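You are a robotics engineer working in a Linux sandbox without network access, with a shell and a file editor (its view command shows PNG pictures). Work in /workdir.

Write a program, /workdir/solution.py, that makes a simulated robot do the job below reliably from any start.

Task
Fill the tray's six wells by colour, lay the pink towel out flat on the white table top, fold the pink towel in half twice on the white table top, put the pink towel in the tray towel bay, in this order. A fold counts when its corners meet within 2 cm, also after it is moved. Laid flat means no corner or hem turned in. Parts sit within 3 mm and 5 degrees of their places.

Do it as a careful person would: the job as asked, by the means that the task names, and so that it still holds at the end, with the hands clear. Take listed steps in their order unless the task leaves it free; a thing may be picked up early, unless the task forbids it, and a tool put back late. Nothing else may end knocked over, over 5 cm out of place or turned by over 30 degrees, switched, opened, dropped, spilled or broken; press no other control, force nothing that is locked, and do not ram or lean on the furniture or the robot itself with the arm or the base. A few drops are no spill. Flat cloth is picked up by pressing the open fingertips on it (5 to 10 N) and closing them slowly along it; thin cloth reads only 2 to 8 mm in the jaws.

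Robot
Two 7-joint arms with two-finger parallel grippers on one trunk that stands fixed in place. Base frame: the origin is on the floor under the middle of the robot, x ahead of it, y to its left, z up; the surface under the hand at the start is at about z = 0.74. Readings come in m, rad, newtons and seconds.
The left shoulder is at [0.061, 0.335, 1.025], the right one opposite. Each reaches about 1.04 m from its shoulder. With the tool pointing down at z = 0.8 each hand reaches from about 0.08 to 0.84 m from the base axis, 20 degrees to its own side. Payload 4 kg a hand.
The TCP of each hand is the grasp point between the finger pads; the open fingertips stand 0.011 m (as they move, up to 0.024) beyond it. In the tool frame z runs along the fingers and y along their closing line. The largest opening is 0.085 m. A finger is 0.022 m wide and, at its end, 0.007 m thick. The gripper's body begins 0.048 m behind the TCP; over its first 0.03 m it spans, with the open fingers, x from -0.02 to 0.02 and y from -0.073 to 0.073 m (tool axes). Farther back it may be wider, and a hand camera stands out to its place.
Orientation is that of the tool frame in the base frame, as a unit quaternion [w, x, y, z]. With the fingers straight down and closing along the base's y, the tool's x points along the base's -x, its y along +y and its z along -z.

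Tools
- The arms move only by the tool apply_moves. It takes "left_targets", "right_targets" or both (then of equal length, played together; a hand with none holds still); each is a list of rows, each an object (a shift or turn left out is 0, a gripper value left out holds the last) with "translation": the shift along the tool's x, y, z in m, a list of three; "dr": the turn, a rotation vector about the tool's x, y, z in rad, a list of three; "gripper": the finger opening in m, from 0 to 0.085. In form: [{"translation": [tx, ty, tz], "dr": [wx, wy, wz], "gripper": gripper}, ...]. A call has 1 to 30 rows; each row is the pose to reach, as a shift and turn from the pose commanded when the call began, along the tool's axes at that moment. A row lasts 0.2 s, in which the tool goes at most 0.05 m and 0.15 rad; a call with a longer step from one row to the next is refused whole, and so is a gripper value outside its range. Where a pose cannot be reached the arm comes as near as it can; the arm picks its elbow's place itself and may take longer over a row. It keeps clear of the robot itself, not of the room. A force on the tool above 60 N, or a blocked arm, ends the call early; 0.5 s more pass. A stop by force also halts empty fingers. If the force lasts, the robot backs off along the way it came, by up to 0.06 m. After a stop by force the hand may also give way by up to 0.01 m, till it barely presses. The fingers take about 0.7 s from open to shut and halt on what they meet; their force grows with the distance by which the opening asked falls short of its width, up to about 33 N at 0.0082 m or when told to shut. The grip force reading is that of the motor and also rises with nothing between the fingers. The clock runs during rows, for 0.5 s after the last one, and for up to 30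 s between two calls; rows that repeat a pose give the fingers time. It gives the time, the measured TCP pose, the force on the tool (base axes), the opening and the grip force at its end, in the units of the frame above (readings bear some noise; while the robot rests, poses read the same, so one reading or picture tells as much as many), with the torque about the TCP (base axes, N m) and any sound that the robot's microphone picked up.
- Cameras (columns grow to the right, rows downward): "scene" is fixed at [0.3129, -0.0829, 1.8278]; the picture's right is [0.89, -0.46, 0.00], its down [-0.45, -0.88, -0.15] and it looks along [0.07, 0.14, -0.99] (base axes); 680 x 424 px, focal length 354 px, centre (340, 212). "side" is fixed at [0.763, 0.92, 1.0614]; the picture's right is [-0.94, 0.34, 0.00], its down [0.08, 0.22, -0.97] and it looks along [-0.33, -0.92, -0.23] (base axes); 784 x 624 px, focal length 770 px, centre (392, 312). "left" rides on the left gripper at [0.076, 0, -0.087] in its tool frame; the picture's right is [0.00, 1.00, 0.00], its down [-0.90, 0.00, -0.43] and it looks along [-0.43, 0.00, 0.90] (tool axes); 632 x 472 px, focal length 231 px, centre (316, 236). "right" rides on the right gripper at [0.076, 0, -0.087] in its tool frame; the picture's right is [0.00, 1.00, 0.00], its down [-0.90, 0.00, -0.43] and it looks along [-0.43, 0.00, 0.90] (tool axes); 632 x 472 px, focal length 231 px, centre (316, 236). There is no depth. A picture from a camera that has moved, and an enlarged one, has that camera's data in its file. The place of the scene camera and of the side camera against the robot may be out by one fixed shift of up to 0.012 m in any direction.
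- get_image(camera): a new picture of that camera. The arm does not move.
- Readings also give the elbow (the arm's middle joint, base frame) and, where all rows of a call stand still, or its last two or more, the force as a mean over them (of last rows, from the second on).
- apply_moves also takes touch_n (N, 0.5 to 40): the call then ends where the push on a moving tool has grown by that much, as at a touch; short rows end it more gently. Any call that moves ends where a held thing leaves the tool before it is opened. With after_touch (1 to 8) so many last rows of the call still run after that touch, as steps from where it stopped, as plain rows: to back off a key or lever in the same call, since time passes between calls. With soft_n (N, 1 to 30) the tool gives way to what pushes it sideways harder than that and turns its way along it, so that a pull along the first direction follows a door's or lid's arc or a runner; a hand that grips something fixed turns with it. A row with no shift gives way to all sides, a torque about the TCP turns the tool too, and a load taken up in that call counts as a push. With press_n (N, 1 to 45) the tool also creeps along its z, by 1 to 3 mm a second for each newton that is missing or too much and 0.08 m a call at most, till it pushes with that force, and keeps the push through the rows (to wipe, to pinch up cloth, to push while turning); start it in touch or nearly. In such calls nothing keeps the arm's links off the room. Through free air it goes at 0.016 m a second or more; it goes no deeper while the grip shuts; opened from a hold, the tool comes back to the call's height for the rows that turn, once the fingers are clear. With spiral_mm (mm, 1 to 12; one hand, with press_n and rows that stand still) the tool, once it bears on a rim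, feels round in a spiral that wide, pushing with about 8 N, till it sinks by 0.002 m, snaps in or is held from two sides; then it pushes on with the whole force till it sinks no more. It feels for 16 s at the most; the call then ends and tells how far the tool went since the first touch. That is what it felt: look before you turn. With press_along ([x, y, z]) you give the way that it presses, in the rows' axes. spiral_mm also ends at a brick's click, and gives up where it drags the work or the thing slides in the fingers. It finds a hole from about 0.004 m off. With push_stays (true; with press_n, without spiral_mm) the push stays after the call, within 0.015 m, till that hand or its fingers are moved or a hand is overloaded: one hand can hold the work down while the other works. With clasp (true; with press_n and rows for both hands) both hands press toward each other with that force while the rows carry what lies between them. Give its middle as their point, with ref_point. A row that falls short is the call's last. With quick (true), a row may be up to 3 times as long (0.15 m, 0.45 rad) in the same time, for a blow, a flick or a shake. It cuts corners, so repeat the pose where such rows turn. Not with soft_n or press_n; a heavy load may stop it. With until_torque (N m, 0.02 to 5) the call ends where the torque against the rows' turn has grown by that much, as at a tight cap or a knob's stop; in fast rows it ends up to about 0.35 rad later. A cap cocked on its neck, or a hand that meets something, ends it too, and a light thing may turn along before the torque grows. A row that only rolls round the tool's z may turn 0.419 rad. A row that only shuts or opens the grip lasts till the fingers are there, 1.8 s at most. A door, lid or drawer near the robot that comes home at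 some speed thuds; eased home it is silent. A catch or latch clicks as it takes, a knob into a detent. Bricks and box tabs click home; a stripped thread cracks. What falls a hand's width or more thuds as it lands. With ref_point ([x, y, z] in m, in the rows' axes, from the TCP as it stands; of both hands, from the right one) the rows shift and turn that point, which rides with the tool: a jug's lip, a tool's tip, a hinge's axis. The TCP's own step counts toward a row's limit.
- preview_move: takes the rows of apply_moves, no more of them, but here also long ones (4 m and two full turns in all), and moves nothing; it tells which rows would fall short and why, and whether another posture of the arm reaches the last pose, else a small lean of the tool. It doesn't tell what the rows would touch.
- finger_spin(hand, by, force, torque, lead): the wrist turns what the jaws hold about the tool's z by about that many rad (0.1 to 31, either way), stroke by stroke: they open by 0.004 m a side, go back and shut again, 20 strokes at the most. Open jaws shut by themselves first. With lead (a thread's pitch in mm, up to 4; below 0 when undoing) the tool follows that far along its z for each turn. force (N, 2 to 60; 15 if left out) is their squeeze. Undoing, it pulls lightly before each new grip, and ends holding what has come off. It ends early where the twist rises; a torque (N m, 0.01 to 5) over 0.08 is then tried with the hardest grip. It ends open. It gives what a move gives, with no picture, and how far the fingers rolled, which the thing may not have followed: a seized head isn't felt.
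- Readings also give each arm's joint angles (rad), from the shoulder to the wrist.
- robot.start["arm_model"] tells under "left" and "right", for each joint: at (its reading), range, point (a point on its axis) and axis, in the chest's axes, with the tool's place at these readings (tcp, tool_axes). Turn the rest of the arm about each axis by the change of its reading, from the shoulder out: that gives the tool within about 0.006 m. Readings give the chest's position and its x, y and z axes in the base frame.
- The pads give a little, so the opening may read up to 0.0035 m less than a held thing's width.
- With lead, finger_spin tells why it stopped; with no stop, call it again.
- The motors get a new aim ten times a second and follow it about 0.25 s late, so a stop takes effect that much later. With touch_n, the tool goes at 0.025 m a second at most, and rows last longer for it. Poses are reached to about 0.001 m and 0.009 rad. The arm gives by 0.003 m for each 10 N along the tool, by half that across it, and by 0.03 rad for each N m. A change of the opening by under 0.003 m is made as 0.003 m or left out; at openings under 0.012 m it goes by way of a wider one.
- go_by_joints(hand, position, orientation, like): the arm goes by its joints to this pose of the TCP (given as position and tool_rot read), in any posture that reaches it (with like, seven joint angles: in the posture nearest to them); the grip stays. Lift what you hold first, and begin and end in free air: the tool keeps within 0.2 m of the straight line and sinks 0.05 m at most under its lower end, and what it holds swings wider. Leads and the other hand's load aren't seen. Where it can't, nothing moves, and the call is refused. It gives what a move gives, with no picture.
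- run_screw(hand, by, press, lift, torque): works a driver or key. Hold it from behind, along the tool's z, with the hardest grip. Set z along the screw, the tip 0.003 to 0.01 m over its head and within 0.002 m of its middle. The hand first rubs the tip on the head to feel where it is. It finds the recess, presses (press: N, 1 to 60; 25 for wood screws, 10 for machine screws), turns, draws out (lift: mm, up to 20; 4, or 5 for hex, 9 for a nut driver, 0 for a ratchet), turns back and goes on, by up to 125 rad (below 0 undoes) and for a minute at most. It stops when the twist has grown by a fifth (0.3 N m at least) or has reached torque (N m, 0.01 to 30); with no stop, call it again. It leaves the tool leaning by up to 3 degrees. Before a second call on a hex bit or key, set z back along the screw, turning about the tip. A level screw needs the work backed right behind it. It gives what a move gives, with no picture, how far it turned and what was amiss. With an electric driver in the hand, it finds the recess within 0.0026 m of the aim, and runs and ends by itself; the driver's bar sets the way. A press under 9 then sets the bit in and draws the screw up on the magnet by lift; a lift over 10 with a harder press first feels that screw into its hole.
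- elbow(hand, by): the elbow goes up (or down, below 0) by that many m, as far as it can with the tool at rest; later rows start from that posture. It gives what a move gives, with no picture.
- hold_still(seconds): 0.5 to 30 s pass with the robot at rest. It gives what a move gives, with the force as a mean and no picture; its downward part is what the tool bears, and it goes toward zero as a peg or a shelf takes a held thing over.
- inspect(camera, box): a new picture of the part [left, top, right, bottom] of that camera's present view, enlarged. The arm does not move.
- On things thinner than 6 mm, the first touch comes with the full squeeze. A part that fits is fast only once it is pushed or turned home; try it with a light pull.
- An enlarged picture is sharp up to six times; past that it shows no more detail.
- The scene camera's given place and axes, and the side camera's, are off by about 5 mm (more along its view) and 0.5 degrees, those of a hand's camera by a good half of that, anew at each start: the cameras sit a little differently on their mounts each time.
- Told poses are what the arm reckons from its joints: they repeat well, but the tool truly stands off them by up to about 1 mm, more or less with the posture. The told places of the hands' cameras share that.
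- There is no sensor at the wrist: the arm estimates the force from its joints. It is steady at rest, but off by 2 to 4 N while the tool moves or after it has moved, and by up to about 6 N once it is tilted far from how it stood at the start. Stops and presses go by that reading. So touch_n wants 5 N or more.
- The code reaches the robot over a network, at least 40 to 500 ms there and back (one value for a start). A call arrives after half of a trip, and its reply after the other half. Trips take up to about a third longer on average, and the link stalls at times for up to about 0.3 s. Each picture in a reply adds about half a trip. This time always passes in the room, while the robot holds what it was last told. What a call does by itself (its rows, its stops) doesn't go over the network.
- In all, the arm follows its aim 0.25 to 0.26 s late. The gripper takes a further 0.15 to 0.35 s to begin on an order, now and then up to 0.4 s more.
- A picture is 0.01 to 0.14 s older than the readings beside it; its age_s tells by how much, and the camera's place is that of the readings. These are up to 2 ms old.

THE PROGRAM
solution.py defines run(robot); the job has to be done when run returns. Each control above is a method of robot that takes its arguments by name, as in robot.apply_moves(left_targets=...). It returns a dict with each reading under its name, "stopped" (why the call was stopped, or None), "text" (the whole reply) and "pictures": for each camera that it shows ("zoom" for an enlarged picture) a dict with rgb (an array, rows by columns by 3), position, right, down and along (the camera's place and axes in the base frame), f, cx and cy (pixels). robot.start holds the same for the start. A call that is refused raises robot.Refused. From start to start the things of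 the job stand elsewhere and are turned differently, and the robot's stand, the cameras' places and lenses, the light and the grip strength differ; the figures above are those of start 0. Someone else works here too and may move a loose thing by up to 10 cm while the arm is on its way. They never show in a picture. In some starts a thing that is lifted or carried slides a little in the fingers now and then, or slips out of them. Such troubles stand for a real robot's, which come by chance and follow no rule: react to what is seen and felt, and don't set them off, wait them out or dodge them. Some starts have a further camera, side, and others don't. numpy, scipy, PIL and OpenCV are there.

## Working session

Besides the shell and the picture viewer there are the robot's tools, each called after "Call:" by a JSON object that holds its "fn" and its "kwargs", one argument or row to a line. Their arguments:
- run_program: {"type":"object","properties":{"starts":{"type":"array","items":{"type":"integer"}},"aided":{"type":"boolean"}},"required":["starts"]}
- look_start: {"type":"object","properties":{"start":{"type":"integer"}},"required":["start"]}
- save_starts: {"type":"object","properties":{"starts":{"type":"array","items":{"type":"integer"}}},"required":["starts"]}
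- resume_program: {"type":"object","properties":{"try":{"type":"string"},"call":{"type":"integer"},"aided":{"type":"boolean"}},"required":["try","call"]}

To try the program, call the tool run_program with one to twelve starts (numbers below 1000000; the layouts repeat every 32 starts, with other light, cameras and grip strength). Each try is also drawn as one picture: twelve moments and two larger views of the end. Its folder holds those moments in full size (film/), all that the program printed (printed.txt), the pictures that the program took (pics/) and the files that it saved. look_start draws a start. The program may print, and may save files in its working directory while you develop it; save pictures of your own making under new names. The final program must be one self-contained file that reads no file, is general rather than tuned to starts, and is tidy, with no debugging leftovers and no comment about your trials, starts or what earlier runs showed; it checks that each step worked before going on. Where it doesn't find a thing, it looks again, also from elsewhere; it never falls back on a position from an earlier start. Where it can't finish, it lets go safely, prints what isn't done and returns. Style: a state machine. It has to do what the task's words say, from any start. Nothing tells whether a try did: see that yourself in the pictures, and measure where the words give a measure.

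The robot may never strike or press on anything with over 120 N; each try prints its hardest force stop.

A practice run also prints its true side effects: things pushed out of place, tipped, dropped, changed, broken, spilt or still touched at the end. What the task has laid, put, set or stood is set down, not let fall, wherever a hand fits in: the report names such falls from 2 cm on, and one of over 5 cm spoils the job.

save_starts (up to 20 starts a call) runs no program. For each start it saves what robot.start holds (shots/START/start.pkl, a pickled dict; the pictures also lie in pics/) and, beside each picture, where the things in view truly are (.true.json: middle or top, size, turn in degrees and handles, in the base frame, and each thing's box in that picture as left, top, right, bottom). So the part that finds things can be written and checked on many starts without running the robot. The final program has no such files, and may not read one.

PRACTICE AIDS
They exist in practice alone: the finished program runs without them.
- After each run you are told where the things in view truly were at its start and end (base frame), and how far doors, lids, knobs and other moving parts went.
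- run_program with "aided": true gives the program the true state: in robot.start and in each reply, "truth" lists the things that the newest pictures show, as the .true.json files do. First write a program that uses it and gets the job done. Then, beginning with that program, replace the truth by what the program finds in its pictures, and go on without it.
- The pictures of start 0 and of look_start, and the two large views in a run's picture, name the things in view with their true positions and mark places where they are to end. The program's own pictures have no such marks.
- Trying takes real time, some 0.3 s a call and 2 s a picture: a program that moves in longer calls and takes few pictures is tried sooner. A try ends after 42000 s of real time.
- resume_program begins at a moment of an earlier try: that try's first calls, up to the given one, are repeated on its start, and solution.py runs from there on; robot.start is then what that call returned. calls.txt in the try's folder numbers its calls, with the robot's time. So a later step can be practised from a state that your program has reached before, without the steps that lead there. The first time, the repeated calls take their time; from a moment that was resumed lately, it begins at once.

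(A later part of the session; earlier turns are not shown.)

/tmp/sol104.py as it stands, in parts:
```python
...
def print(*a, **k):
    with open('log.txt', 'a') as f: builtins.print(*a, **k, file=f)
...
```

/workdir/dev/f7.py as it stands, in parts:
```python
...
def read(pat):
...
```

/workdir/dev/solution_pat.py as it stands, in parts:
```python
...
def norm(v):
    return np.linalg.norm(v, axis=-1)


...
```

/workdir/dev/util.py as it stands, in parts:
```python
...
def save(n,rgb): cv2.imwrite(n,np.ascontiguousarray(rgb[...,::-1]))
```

```bash
cd /workdir && cp -r dev/src dev/src_pat && cat > /tmp/ev117.py <<'EOF'
import numpy as np, itertools
D={
152:([.39,.269,0],[[.464,.375],[.401,.393],[.359,.351],[.304,.366],[.342,.399],[.411,.345]],[[0.465,0.145,0.759],[0.456,0.137,0.752],[0.46,0.151,0.748],[0.462,0.148,0.765]]),
153:([.34,.269,0],[[.414,.373],[.351,.392],[.31,.351],[.255,.366],[.292,.399],[.362,.344]],[[0.42,0.145,0.764],[0.427,0.153,0.748],[0.423,0.149,0.753],[0.418,0.14,0.756]]),
154:([.44,.319,0],[[.514,.424],[.452,.442],[.41,.4],[.355,.417],[.392,.449],[.461,.394]],[[0.511,0.197,0.765],[0.518,0.198,0.751],[0.509,0.188,0.753],[0.515,0.188,0.761]]),
155:([.34,.219,0],[[.414,.324],[.352,.343],[.31,.301],[.254,.317],[.292,.349],[.361,.295]],[[0.412,0.1,0.759],[0.413,0.097,0.754],[0.415,0.104,0.748],[0.416,0.111,0.764]]),
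156:([.34,.169,0],[[.414,.273],[.352,.292],[.31,.251],[.255,.267],[.292,.299],[.362,.245]],[[0.419,0.055,0.753],[0.421,0.049,0.748],[0.416,0.051,0.765],[0.419,0.039,0.762]]),
157:([.34,.169,0],[[.414,.274],[.351,.293],[.31,.251],[.255,.266],[.291,.298],[.361,.244]],[[0.415,0.05,0.766],[0.428,0.05,0.75],[0.421,0.044,0.755],[0.415,0.037,0.763]]),
158:([.34,.219,0],[[.415,.324],[.353,.343],[.31,.301],[.256,.317],[.293,.349],[.363,.295]],[[0.413,0.086,0.758],[0.411,0.084,0.752],[0.415,0.093,0.748],[0.417,0.099,0.764]]),
159:([.439,.319,0],[[.513,.423],[.451,.442],[.409,.401],[.354,.416],[.39,.449],[.461,.394]],[[0.509,0.198,0.766],[0.512,0.19,0.758],[0.503,0.187,0.751],[0.51,0.202,0.748]]),
160:([.34,.319,0],[[.415,.424],[.352,.442],[.311,.401],[.256,.416],[.292,.449],[.362,.394]],[[0.41,0.195,0.765],[0.412,0.184,0.758],[0.409,0.182,0.753],[0.419,0.195,0.748]]),
161:([.39,.319,0],[[.464,.424],[.402,.443],[.36,.4],[.305,.417],[.343,.449],[.412,.394]],[[0.459,0.183,0.752],[0.466,0.195,0.748],[0.46,0.196,0.765],[0.464,0.184,0.763]]),
162:([.349,.324,-.6],[[.423,.428],[.362,.447],[.32,.406],[.265,.423],[.302,.454],[.371,.399]],[[0.414,0.205,0.766],[0.422,0.204,0.749],[0.417,0.192,0.754],[0.414,0.193,0.762]]),
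163:([.34,.219,0],[[.414,.324],[.352,.343],[.31,.301],[.255,.317],[.292,.349],[.361,.295]],[[0.414,0.086,0.753],[0.427,0.098,0.748],[0.415,0.103,0.766],[0.412,0.087,0.762]]),
}
W=np.array([[.074,.105],[.012,.124],[-.030,.082],[-.085,.098],[-.048,.130],[.022,.076]])
for s,(t,p,c) in D.items():
    t,p,c=map(np.array,(t,p,c)); a=np.radians(t[2]); t=t[:2]
    R=np.array([[np.cos(a),-np.sin(a)],[np.sin(a),np.cos(a)]])
    e=np.linalg.norm(p-t-W@R.T,axis=1).max(); d=c[:,None]-c
    txt=open(f'runs/117_start{s}/printed.txt').read().splitlines()
    part=sum(('left the tool' in l or 'slipped' in l) and l.split(':')[0] in('carry','insert','set down','grasp') for l in txt)
    tow=sum('left the tool' in l and l.split(':')[0] not in('carry','insert','set down','grasp') for l in txt)
    ref=sum(l.split(':')[0] in('compare corners','pat on table','pat in bay','check bay','check second fold','check first fold','stow','first fold','second fold','match corners') for l in txt)
    print(s,"part err %.1f"%(e*1e3),"gap2D %.1f"%(np.linalg.norm(d[...,:2],axis=-1).max()*1e3),"3D %.1f"%(np.linalg.norm(d,axis=-1).max()*1e3),"bay margin %.0f"%(1e3*(0.101-np.abs(c[:,:2]-t+[0,.044]).max())),'part slips',part,'towel slips',tow,'refolds',ref,'notdone',sum('Not done' in l for l in txt))
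EOF
python3 /tmp/ev117.py; sort runs/117_start162/printed.txt | cut -c1-110 | uniq -c | sort -rn; head -12 runs/117_start162/printed.txt; head -130 runs/117_start162/calls.txt | awk '{printf "%s %s %s; ",$1,$2,substr($4,1,5)}'; ls runs/117_start162/pics | wc -l
```

```text
152 part err 1.4 gap2D 14.6 3D 18.1 bay margin 13 part slips 0 towel slips 0 refolds 0 notdone 0
153 part err 1.4 gap2D 15.8 3D 19.2 bay margin 14 part slips 0 towel slips 9 refolds 11 notdone 0
154 part err 1.4 gap2D 13.5 3D 15.7 bay margin 14 part slips 0 towel slips 2 refolds 3 notdone 0
155 part err 1.0 gap2D 14.3 3D 17.5 bay margin 23 part slips 0 towel slips 4 refolds 2 notdone 0
156 part err 1.0 gap2D 16.0 3D 18.4 bay margin 15 part slips 0 towel slips 0 refolds 0 notdone 0
157 part err 1.4 gap2D 18.4 3D 22.5 bay margin 13 part slips 0 towel slips 0 refolds 1 notdone 0
158 part err 1.0 gap2D 16.2 3D 20.1 bay margin 10 part slips 0 towel slips 0 refolds 4 notdone 0
159 part err 1.0 gap2D 16.6 3D 19.5 bay margin 13 part slips 0 towel slips 5 refolds 3 notdone 0
160 part err 1.4 gap2D 16.4 3D 19.2 bay margin 8 part slips 2 towel slips 2 refolds 0 notdone 0
161 part err 1.0 gap2D 13.9 3D 18.7 bay margin 9 part slips 0 towel slips 0 refolds 0 notdone 0
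162 part err 1.1 gap2D 13.6 3D 18.8 bay margin 13 part slips 0 towel slips 4 refolds 2 notdone 0
163 part err 1.0 gap2D 18.6 3D 23.3 bay margin 12 part slips 0 towel slips 1 refolds 2 notdone 0
     40 insert: the green part does not go into its well
     27 carry: the tray is no longer where it was
      5 insert: the orange part does not go into its well
      3 search: the orange part is not in sight
      1 spread by two: a move was stopped: stopped in row 14 (right hand): the held thing left the tool; the commanded
      1 spread by two: a move was stopped: stopped in row 10 (right hand): the held thing left the tool; the commanded
      1 spread by one: a move was stopped: stopped in row 3 (left hand): the held thing left the tool; the commanded p
      1 spread by one: a move was stopped: stopped in row 19 (left hand): the held thing left the tool; the commanded 
      1 pat on table: the second fold's corners do not meet
      1 pat in bay: the towel's corners no longer meet
      1 check all: the orange part does not sit in its well
insert: the orange part does not go into its well
insert: the orange part does not go into its well
insert: the orange part does not go into its well
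insert: the orange part does not go into its well
insert: the orange part does not go into its well
insert: the green part does not go into its well
insert: the green part does not go into its well
carry: the tray is no longer where it was
insert: the green part does not go into its well
carry: the tray is no longer where it was
insert: the green part does not go into its well
insert: the green part does not go into its well
1 7.7 go_by; 2 16.3 go_by; 3 18.5 apply; 4 18.6 get_i; 5 22.2 apply; 6 22.3 get_i; 7 22.5 inspe; 8 26.0 apply; 9 26.1 get_i; 10 26.3 inspe; 11 29.8 apply; 12 30.0 get_i; 13 30.2 inspe; 14 35.2 apply; 15 35.3 get_i; 16 37.8 apply; 17 38.0 get_i; 18 44.2 apply; 19 44.3 get_i; 20 44.5 inspe; 21 46.6 apply; 22 46.8 get_i; 23 47.0 inspe; 24 47.9 apply; 25 49.9 apply; 26 51.3 apply; 27 56.6 apply; 28 56.7 get_i; 29 57.0 inspe; 30 59.0 apply; 31 60.8 apply; 32 62.2 apply; 33 62.4 get_i; 34 62.6 inspe; 35 64.2 apply; 36 66.9 apply; 37 68.1 apply; 38 69.3 apply; 39 73.4 apply; 40 73.5 get_i; 41 73.8 inspe; 42 75.7 apply; 43 75.8 get_i; 44 76.0 inspe; 45 76.9 apply; 46 79.2 apply; 47 81.0 apply; 48 84.8 apply; 49 84.9 get_i; 50 85.2 inspe; 51 87.0 apply; 52 88.9 apply; 53 90.3 apply; 54 90.4 get_i; 55 90.7 inspe; 56 92.3 apply; 57 94.2 apply; 58 95.7 apply; 59 95.8 get_i; 60 96.1 inspe; 61 97.7 apply; 62 100.1 apply; 63 101.7 apply; 64 102.9 apply; 65 106.7 apply; 66 106.8 get_i; 67 107.1 inspe; 68 108.7 apply; 69 108.8 get_i; 70 109.0 inspe; 71 110.0 apply; 72 112.9 apply; 73 114.2 apply; 74 117.8 apply; 75 117.9 get_i; 76 118.2 inspe; 77 119.8 apply; 78 122.4 apply; 79 123.7 apply; 80 124.8 apply; 81 127.5 apply; 82 127.6 get_i; 83 127.9 inspe; 84 129.6 apply; 85 129.8 get_i; 86 130.0 inspe; 87 130.9 apply; 88 132.9 apply; 89 134.4 apply; 90 137.0 apply; 91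 137.2 get_i; 92 137.4 inspe; 93 139.4 apply; 94 141.3 apply; 95 142.7 apply; 96 142.9 get_i; 97 143.1 inspe; 98 145.1 apply; 99 147.0 apply; 100 148.5 apply; 101 148.6 get_i; 102 148.8 inspe; 103 150.8 apply; 104 152.8 apply; 105 154.2 apply; 106 154.3 get_i; 107 154.6 inspe; 108 156.6 apply; 109 158.4 apply; 110 159.7 apply; 111 163.8 apply; 112 166.0 apply; 113 167.2 apply; 114 168.5 apply; 115 172.1 apply; 116 172.2 get_i; 117 174.5 apply; 118 174.7 get_i; 119 177.1 apply; 120 177.2 get_i; 121 180.9 apply; 122 181.0 get_i; 123 184.9 apply; 124 185.0 get_i; 125 185.2 inspe; 126 188.4 apply; 127 188.5 get_i; 128 188.7 inspe; 129 191.8 apply; 130 191.9 get_i; 5048
```

View /workdir/runs/117_start162/film.png

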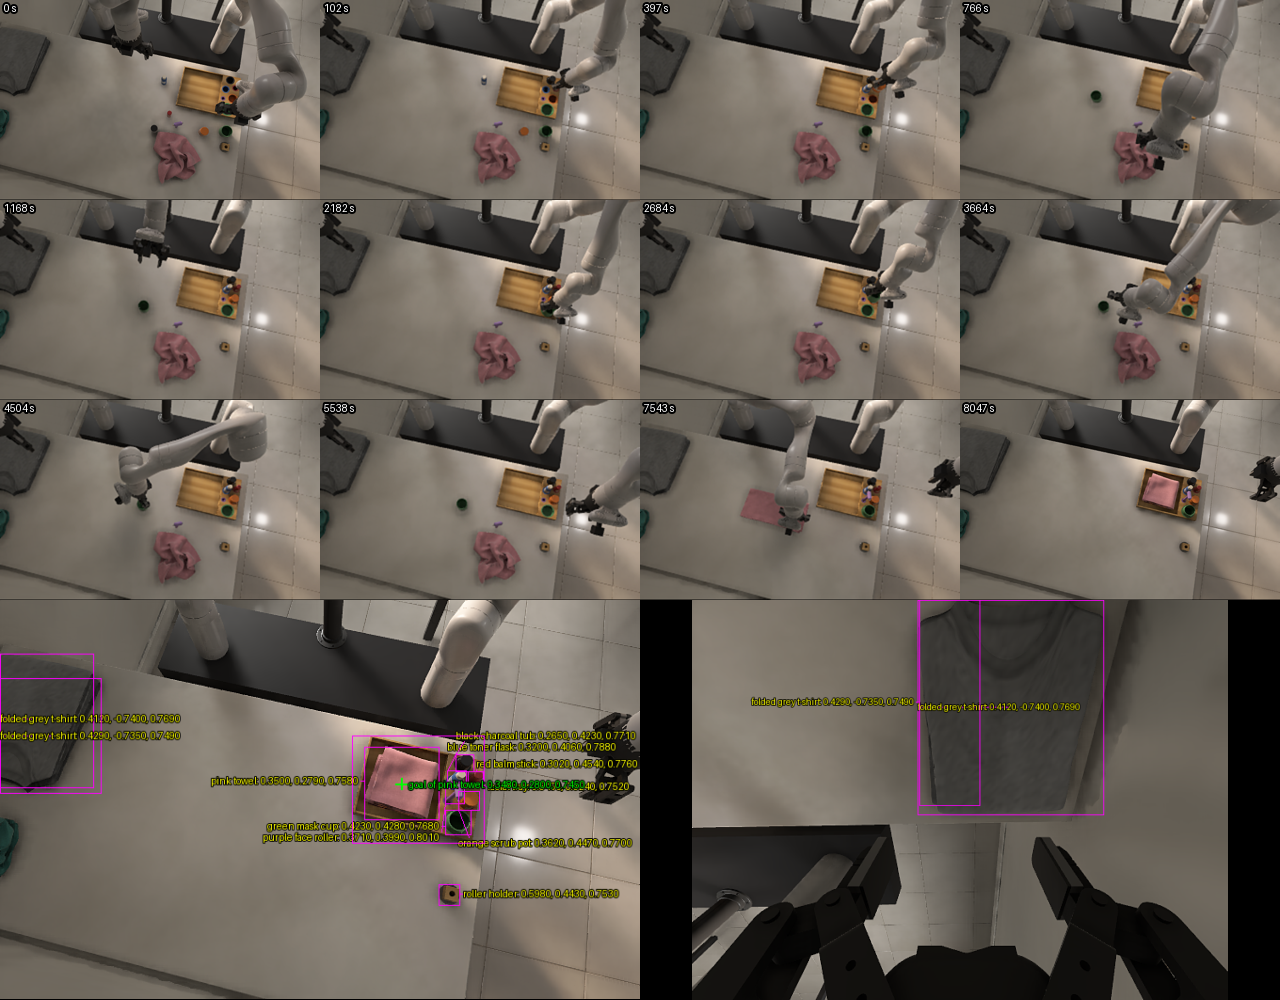

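```bash
cd /workdir && md5sum solution.py dev/solution_pat.py && cat dev/src/30_things.py | sed -n 1,330p && grep -n "class View" -A95 dev/src/20_vision.py
```

```text
4755f7e5f5299f4d4cfbc1c8893ae711  solution.py
4755f7e5f5299f4d4cfbc1c8893ae711  dev/solution_pat.py

# ------------------------------------------------------------------ the parts and the tray

@dataclass(frozen=True)
class Kind:
    """A part's shape: radii at heights above its foot, as far as it has its colour."""
    colour: str
    profile: tuple
    height: float
    grip_at: float      # height of the place that is taken between the pads
    plain_at: tuple     # heights without a label
    label_at: float = None

    @property
    def radius(self):
        return max(r for r, _ in self.profile)

    @property
    def has_head(self):
        return self.colour == "purple"

    @property
    def flat_top(self):
        return self.profile[-1][1] == self.height

    @property
    def grip_width(self):
        return 2 * (HEAD_RADIUS if self.has_head else self.radius)


HEAD_RADIUS, HEAD_AT, HEAD_HALF = 0.009, 0.104, 0.025
HEAD_PROFILE = ((0.005, -0.018), (0.009, -0.014), (0.009, 0.014), (0.005, 0.018))
KINDS = {k.colour: k for k in (
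    Kind("green", ((.026, 0), (.027, .001), (.027, .045), (.026, .046)), .046, .037, (.008, .025, .042)),
    Kind("orange", ((.019, 0), (.020, .001), (.020, .0485), (.0185, .050)), .050, .038, (.006, .040, .048), .028),
    Kind("black", ((.0155, 0), (.0165, .001), (.0165, .0505), (.015, .052)), .052, .039, (.007, .042, .050), .0295),
    Kind("red", ((.010, 0), (.011, .001), (.011, .0595), (.009, .062)), .062, .044, (.008, .045, .058), .030),
    Kind("blue", ((.013, 0), (.014, .001), (.014, .062), (.012, .069)), .086, .050, (.006, .016, .056), .039),
    Kind("purple", ((.005, 0), (.006, .001), (.006, .088)), .113, .091, (.030, .050, .070, .104)))}

TRAY_HEIGHT = 0.024
TRAY_FLOOR = 0.005
RING_WIDTH = 0.006
TRAY_HALF = np.array([0.109, 0.152])    # along the row of wells, and from the bay to the wells
BAY_SHIFT = -0.044
BAY_HALF = 0.101
CIRCLE = heading(np.linspace(0, 2 * math.pi, 48, endpoint=False))


class Part:
    """A part at a place; the z of rot is its axis, the x that of the roller's head."""

    def __init__(self, kind, foot, rot=np.eye(3)):
        self.kind, self.foot, self.rot = kind, np.array(foot, float), rot

    def at(self, height):
        return self.foot + height * self.rot[:, 2]

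    @property
    def tilt(self):
        return math.acos(np.clip(self.rot[2, 2], -1, 1))

    def unlike(self, other):
        """Whether another part of this kind is turned so that its outline is clearly another."""
        alike = np.diag(self.rot.T @ other.rot)
        return (min(alike[2], abs(alike[0])) if self.kind.has_head else abs(alike[2])) < 0.95

    def pieces(self):
        pieces = [np.vstack([at_height(CIRCLE * r, z) for r, z in self.kind.profile])]
        if self.kind.has_head:
            head = np.vstack([at_height(CIRCLE * r, x) for r, x in HEAD_PROFILE])
            pieces.append(head[:, [2, 0, 1]] + UP * HEAD_AT)
        return [self.foot + p @ self.rot.T for p in pieces]

    def cap(self):
        """The piece that stands on the coloured body, if there is one."""
        radius, body_top = self.kind.profile[-1]
        if self.kind.has_head or self.kind.flat_top:
            return []
        return [self.foot + np.vstack([at_height(CIRCLE * radius, z) for z in (body_top, self.kind.height)]) @ self.rot.T]

    def surface(self):
        """Points all over the part and under its overhang, for keeping clear of it."""
        kind = self.kind
        heights = np.linspace(0, kind.height, round(kind.height / 0.008))
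        points = [at_height(CIRCLE[::3] * kind.radius, z) for z in heights]
        if kind.has_head:
            points += [at_height(CIRCLE[::12] * HEAD_RADIUS, x)[:, [2, 0, 1]] + UP * z
                       for x in np.linspace(-HEAD_HALF, HEAD_HALF, 7) for z in (HEAD_AT, 0.08, 0.055)]
        return self.foot + np.vstack(points) @ self.rot.T

    def fitted(self, views, freedoms, reach, above=0.0):
        """The part as its outline above a level fits the pictures best, and the share of it that fits."""
        def outline(view, foot, rot):
            part = Part(self.kind, foot, rot)
            points, normals = silhouette(view, part.pieces(), part.cap())
            return [(self.kind.colour, points[points[:, 2] > above], normals[points[:, 2] > above])]
        foot, rot, share = fit_outline(views, outline, self.foot, self.rot, freedoms, reach)
        return Part(self.kind, foot, rot), share

    def turned(self, rotvec, height):
        """The part, turned about the place on its axis at a height."""
        rot = turn_about(rotvec) @ self.rot
        return Part(self.kind, self.at(height) - height * rot[:, 2], rot)

    def best_fitted(self, view, freedoms, offsets, swings=np.zeros((1, 3))):
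        """The best of several fits that begin at offsets from here, and swung about the place of the grip."""
        fits = [Part(self.kind, self.foot + offset, self.rot).turned(swing, self.kind.grip_at).fitted([view], freedoms, 0.005)
                for offset in offsets for swing in swings]
        return max(fits, key=lambda fit: fit[1] - 8 * norm(fit[0].foot - self.foot))

    def overlap(self, view):
        """How well the part's outline and its colour cover each other near it, 0 to 1."""
        drawn = view.covered_by(self.pieces())
        rim = max(2, round(0.006 * view.f / norm(self.foot - view.place)))
        around = (cv2.dilate(drawn, np.ones((2 * rim + 1,) * 2)) > drawn) & (view.hidden == 0)
        drawn = drawn > view.covered_by(self.cap())
        inside = drawn & (view.hidden == 0)
        mask = view.mask(self.kind.colour)
        return max(0.0, (mask[inside].sum() - mask[around].sum()) / max(inside.sum(), 0.5 * drawn.sum(), 1))


def standing_scores(view, kind, feet):
    """For each foot, how much the view looks as if the part stood there (NaN if hidden).
    The top counts most, since a glossy side seen from above mirrors the table."""
    mask = view.mask(kind.colour)
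    facing = at_height(unit((view.place - feet)[:, :2]), 0.0)[:, None]
    aside = at_height(left_of(facing), 0.0)

    def ring(degrees, radius, heights):
        turn = heading(np.radians(degrees))
        around = feet[:, None] + radius * (turn[:, :1] * facing + turn[:, 1:] * aside)
        return view.project(np.concatenate([around + UP * z for z in heights], 1))
    inner = [ring([-40, 0, 40], 0.8 * kind.radius, kind.plain_at)]
    outer = [ring([-90, 90], kind.radius + 0.007, kind.plain_at[:3])]
    if kind.flat_top:
        inner.append(ring(range(0, 360, 20), kind.radius - 0.003, [kind.height]))
        outer.append(ring(range(105, 256, 30), kind.radius + 0.005, [kind.height]))
    inner, outer = np.concatenate(inner, 1), np.concatenate(outer, 1)
    scores = view.sample(mask, inner).mean(1) - view.sample(mask, outer).mean(1)
    return np.where(view.sees(inner).mean(1) > 0.8, scores, np.nan)


def find_standing(views, kind, feet):
    """The standing part among the given feet that the views agree on best, or None."""
    scores = np.array([standing_scores(v, kind, feet) for v in views])
    agreed = np.nansum(scores, 0) / (np.isfinite(scores).sum(0) + 0.3)
    best = agreed.argmax()
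    if agreed[best] < 0.25:
        return None
    able = [v for v, s in zip(views, scores) if s[best] > 0.2]
    view = min(able, key=lambda v: norm(v.place - feet[best]) / v.f)
    part = Part(kind, feet[best])
    if not kind.flat_top:
        sight = at_height(unit((feet[best] - view.place)[:2]), 0.0)
        spins = np.arange(0, math.pi, math.pi / 12) if kind.has_head else [0.0]

        def likeness(part):
            return sum(part.overlap(v) for v in able)
        part = max((Part(kind, part.foot, turn_about(UP * s)) for s in spins), key=likeness)
        part = max((Part(kind, part.foot + d * sight, part.rot) for d in np.arange(-0.021, 0.022, 0.003)), key=likeness)
    part, _ = part.fitted([view], shifts(LEVEL, 0.004) + turns([UP], 0.3 * kind.has_head), 0.005)
    return part if part.overlap(view) > 0.2 else None


def grid(low, high, step):
    xs, ys = (np.arange(a, b, step) for a, b in zip(low, high))
    return np.stack(np.meshgrid(xs, ys, indexing="ij"), -1)


class Tray:
    """The tray: the middle of its top, its turn, and each well's place on it by colour."""

    def __init__(self, top, rot, wells):
        self.top, self.rot, self.wells = np.array(top, float), rot, wells

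    def place(self, xy, z=0.0):
        return self.top + at_height(xy, z) @ self.rot.T

    def well(self, colour):
        return self.place(self.wells[colour])

    def seat(self, colour):
        return self.place(self.wells[colour], TRAY_FLOOR - TRAY_HEIGHT)

    def ring(self, colour, wider=0.0):
        return self.place(self.wells[colour] + CIRCLE * (KINDS[colour].radius + RING_WIDTH + wider))

    def rings(self):
        return np.vstack([self.ring(c) for c in self.wells])

    def local(self, points):
        return ((at_height(points, 0.0) - self.top) @ self.rot)[..., :2]

    def covers(self, points, margin=0.0):
        return (np.abs(self.local(points)) < TRAY_HALF + margin).all(-1)

    def in_bay(self, points, margin=0.0):
        return (np.abs(self.local(points) - [0.0, BAY_SHIFT]) < BAY_HALF + margin).all(-1)

    def ground(self, places):
        """The points of the table and of the tray that lie at places."""
        heights = np.select([self.in_bay(places), self.covers(places)], [TRAY_FLOOR - TRAY_HEIGHT, 0.0], -TRAY_HEIGHT)
        return at_height(places, self.top[2] + heights)

    def ring_outline(self, view, colour):
        points = self.ring(colour)
        pixels = view.project(points)
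        normals = left_of(unit(np.roll(pixels, -1, 0) - np.roll(pixels, 1, 0)))
        return points, normals * np.sign(((pixels - pixels.mean(0)) * normals).sum())

    def fitted(self, view, reach, colours=None, rise=0.0):
        """The tray as its rings fit the picture best, and the share of them that fits."""
        def outline(view, top, rot):
            return [(c, *Tray(top, rot, self.wells).ring_outline(view, c)) for c in colours or self.wells]
        middle = self.rings().mean(0) - self.top
        freedoms = shifts(LEVEL, reach) + shifts([UP], rise) + turns([UP], 5 * reach, middle)
        top, rot, share = fit_outline([view], outline, self.top, self.rot, freedoms, reach)
        return Tray(top, rot, self.wells), share

    def followed(self, view, reach=0.014):
        """Like fitted, for a tray that may have slid some way."""
        steps = at_height(grid((-reach, -reach), (reach, reach), 0.002).reshape(-1, 2), 0.0)
        score = -norm(steps)
        for colour in self.wells:
            inside, outside = (view.sample(view.mask(colour), view.project(self.ring(colour, wider) + steps[:, None]))
                               for wider in (-0.003, 0.003))
            score += (inside * (1 - outside)).sum(1)
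        return Tray(self.top + steps[score.argmax()], self.rot, self.wells).fitted(view, 0.004)


def plan_map(views, colour, places, z):
    """For each place on a level, the share of the views that show the colour there."""
    shown = seen = 0
    for view in views:
        pixels = view.project(at_height(places, z))
        shown = shown + view.sample(view.mask(colour), pixels)
        seen = seen + view.sees(pixels)
    return (shown / np.maximum(seen, 1)).astype(np.float32)


def largest_patch(mask):
    count, labels, stats, _ = cv2.connectedComponentsWithStats(mask.astype(np.uint8))
    return labels == 1 + stats[1:, cv2.CC_STAT_AREA].argmax() if count > 1 else np.zeros(mask.shape, bool)


def find_tray(views, table_z, wells=None):
    """The tray by its wood, and the wells by their coloured rings unless they are known."""
    step, top_z = 0.002, table_z + TRAY_HEIGHT
    places = grid((0.15, -0.5), (0.95, 0.7), step)
    wood = cv2.morphologyEx((plan_map(views, "wood", places, top_z) > 0.4).astype(np.uint8),
                            cv2.MORPH_CLOSE, np.ones((3, 3)))
    wood = largest_patch(wood)
    if wood.sum() < 50:
        return None
    middle, sides, degrees = cv2.minAreaRect((places[wood] * 1000).astype(np.float32))
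    if np.abs(np.sort(sides) / 2000 - TRAY_HALF).max() > 0.012:
        return None
    rot = turn_about(UP * math.radians(degrees + (90 if sides[0] > sides[1] else 0)))
    tray = Tray(at_height(np.array(middle) / 1000, top_z), rot, wells or {})
    strip = grid((-TRAY_HALF[0], BAY_SHIFT + BAY_HALF), TRAY_HALF, step)

    def colours_on(spots):
        return {c: plan_map(views, c, tray.place(spots), top_z) for c in KINDS}
    ends = [colours_on(strip), colours_on(-strip)]
    amounts = [sum(np.sqrt(m.sum()) for m in end.values()) for end in ends]
    if amounts[1] > amounts[0]:
        tray.rot = rot @ turn_about(UP * math.pi)
    if not wells:
        for colour, shown in ends[int(amounts[1] > amounts[0])].items():
            radius = (KINDS[colour].radius + RING_WIDTH) / step
            distance = norm(grid((-25, -25), (26, 26), 1))
            disc, around = distance < radius, np.abs(distance - radius - 2) < 1.5
            match = cv2.filter2D(shown, -1, disc / disc.sum() - around / around.sum(), borderType=cv2.BORDER_CONSTANT)
            if match.max() < 0.25:
                return None
            tray.wells[colour] = strip[np.unravel_index(match.argmax(), match.shape)]
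    return tray


def calibrate(views, tray):
    """Finds the camera's seat on its mount, the tray's height and the wells' exact places
    from views of the rings from several sides. Returns mount, tray and the misfit."""
    colours = list(tray.wells)
    edges = []
    for view in views:
        pixels, which = [], []
        near, _ = tray.followed(view)
        for k, colour in enumerate(colours):
            alone, share = near.fitted(view, 0.004, [colour], rise=0.008)
            points, normals = alone.ring_outline(view, colour)
            offset, found, _ = view.edges(colour, view.project(points), normals, 4)
            if share > 0.5:
                pixels.append((view.project(points) + offset[:, None] * normals)[found])
                which += [k] * found.sum()
        if pixels:
            edges.append((view, np.vstack(pixels), np.array(which)))
    if len(edges) < 3 or len(set(np.concatenate([which for _, _, which in edges]))) < len(colours):
        raise Setback("the wells' rings are not seen well enough")
    radii = np.array([KINDS[c].radius + RING_WIDTH for c in colours])
    doubts = np.r_[[0.003] * 3, [0.006] * 3, 0.0003, 0.0003, [0.01] * 2 * len(colours)]
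    first = np.array([tray.well(c)[:2] for c in colours])

    def misfits(x):
        values = x * doubts
        centres = first + values[8:].reshape(-1, 2)
        result = []
        for view, pixels, which in edges:
            view.remount(values[:6])
            ground = view.on_level(pixels, tray.top[2] + values[6])[:, :2]
            result.append((norm(ground - centres[which]) - radii[which] - values[7]) / 0.0005)
        return np.concatenate(result + [x])
    solution = least_squares(misfits, np.zeros(len(doubts)), loss="soft_l1")
    values = solution.x * doubts
    centres = at_height(first + values[8:].reshape(-1, 2), 0.0)
    shift = at_height((centres[:, :2] - first).mean(0), values[6])
    wells = dict(zip(colours, ((centres - at_height(tray.top + shift, 0.0)) @ tray.rot)[:, :2]))
    return values[:6], Tray(tray.top + shift, tray.rot, wells), 0.0005 * np.median(np.abs(solution.fun))

27:class View:
28-    """One picture with its camera. mount is the camera's own small shift and turn."""
29-
30-    def __init__(self, picture, white, mount=np.zeros(6)):
31-        self.rgb = cv2.GaussianBlur(picture["rgb"].astype(np.float32), (0, 0), 0.8)
32-        self.height, self.width = self.rgb.shape[:2]
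33-        self.f = picture["f"]
34-        self.centre = np.array([picture["cx"], picture["cy"]], float)
35-        self.told_place = np.array(picture["position"], float)
36-        self.told_axes = np.array([picture["right"], picture["down"], picture["along"]], float).T
37-        self.white = white
38-        self.hidden = np.zeros((self.height, self.width), np.uint8)
39-        self.remount(mount)
40-
41-    def remount(self, mount):
42-        self.place = self.told_place + self.told_axes @ mount[:3]
43-        self.axes = self.told_axes @ turn_about(mount[3:])
44-
45-    def project(self, points):
46-        local = (points - self.place) @ self.axes
47-        return self.centre + self.f * local[..., :2] / np.maximum(local[..., 2:], 1e-3)
48-
49-    def rays(self, pixels):
50-        return at_height((pixels - self.centre) / self.f, 1.0) @ self.axes.T
51-
52-    def on_level(self, pixels, z):
53-        rays = self.rays(pixels)
54-        return self.place + rays * (z - self.place[2]) / np.minimum(rays[..., 2:], -1e-3)
55-
56-    def sample(self, image, pixels, outside=0.0):
57-        """Values of an image of this view at pixels (any shape that ends in 2)."""
58-        flat = np.clip(pixels.reshape(-1, 2) - 0.5, -9, 9999).astype(np.float32)
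59-        flat = np.pad(flat, ((0, -len(flat) % 512), (0, 0))).reshape(-1, 512, 2)
60-        values = cv2.remap(image, flat, None, cv2.INTER_LINEAR, borderValue=(outside,) * 4)
61-        return values.reshape(-1, *image.shape[2:])[:pixels.size // 2].reshape(*pixels.shape[:-1], *image.shape[2:])
62-
63-    def sees(self, pixels):
64-        return self.sample(self.hidden, pixels, outside=255) == 0
65-
66-    def covered_by(self, pieces, margin=0):
67-        """The pixels that convex pieces in front of the camera take up."""
68-        covered = np.zeros((self.height, self.width), np.uint8)
69-        for piece in pieces:
70-            hull = cv2.convexHull(np.clip(self.project(piece), -2e4, 2e4).astype(np.int32))
71-            cv2.fillConvexPoly(covered, hull, 255)
72-            if margin:
73-                cv2.polylines(covered, [hull], True, 255, 2 * margin)
74-        return covered
75-
76-    def hide(self, pieces, margin=0):
77-        """Marks what convex pieces take up as not to be used."""
78-        self.hidden |= self.covered_by(pieces, margin)
79-
80-    def without(self, pieces):
81-        """A copy of the view in which convex pieces are hidden too."""
82-        view = copy.copy(self)
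83-        view.hidden = self.hidden | self.covered_by(pieces, 2)
84-        return view
85-
86-    def hide_hand(self, pose, opening):
87-        for box in hand_boxes(opening)[:-1]:
88-            corners = np.array(list(itertools.product(*np.maximum(box, [-1, -1, -0.09]).T)))
89-            points = pose.xyz + corners @ pose.rot.T
90-            if ((points - self.place) @ self.axes[:, 2]).min() > 0.005:
91-                self.hide([points], margin=round(self.f * 0.015))
92-
93-    @functools.cached_property
94-    def terms(self):
95-        return colour_terms(self.rgb, self.white)
96-
97-    def mask(self, colour):
98-        return (has_colour(self.terms, colour) & (self.hidden == 0)).astype(np.float32)
99-
100-    def balance(self, table_z):
101-        """Takes the white from the bare table, where enough of it is in view."""
102-        pixels = np.stack(np.meshgrid(np.arange(4, self.width, 8), np.arange(4, self.height, 8)), -1) + 0.5
103-        ground = self.on_level(pixels, table_z)
104-        rgb = self.sample(self.rgb, pixels)
105-        bare = self.sees(pixels) & (np.abs(ground[..., 0] - 0.58) < 0.3) & (np.abs(ground[..., 1]) < 0.45)
106-        if self.white is None:
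107-            pale = bare & (rgb.max(-1) < 1.45 * rgb.min(-1))
108-            pale = rgb[pale] if pale.sum() > 50 else rgb.reshape(-1, 3)
109-            redness = np.log((pale[:, 0] + 2) / (pale[:, 1] + 2))
110-            self.white = np.median(pale[redness < np.percentile(redness, 15) + 0.1], 0)
111-        _, saturation, brightness = colour_terms(rgb, self.white)
112-        bare &= (saturation < 0.15) & (brightness > -0.6)
113-        if bare.mean() > 0.12:
114-            self.white = np.median(rgb[bare], 0)
115-
116-    def edges(self, colour, pixels, normals, reach):
117-        """Looks along the outward normals for the edge at which the colour ends. Returns how
118-        far from the pixels that is, whether an edge was found, and whether one could be."""
119-        half = max(2, round(self.f / 200))
120-        steps = np.arange(-reach - half - 1, reach + half + 2)
121-        line = pixels[:, None] + steps[:, None] * normals[:, None]
122-        aside = left_of(normals)[:, None] * half / 4
```

```bash
cd /workdir && python3 - <<'EOF'
import glob,re
from PIL import Image, ImageDraw
z=sorted(glob.glob('runs/117_start162/pics/*_zoom.png'),key=lambda f:int(re.findall(r'(\d+)_zoom',f)[0]))
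print([f[23:-9] for f in z[:30]])
s=Image.new('RGB',(632*3,472*2))
for i,k in enumerate([0,1,2,5,18,19]):
    im=Image.open(z[k]).convert('RGB').resize((632,472)); ImageDraw.Draw(im).text((5,5),z[k][23:],fill=(255,255,0)); s.paste(im,(632*(i%3),472*(i//3)))
s.save('/tmp/p162.png')
EOF
```

```text
['010', '013', '017', '026', '029', '037', '043', '052', '055', '063', '069', '075', '083', '087', '094', '103', '106', '113', '119', '124', '130', '151', '154', '158', '161', '164', '168', '171', '174', '181']
```

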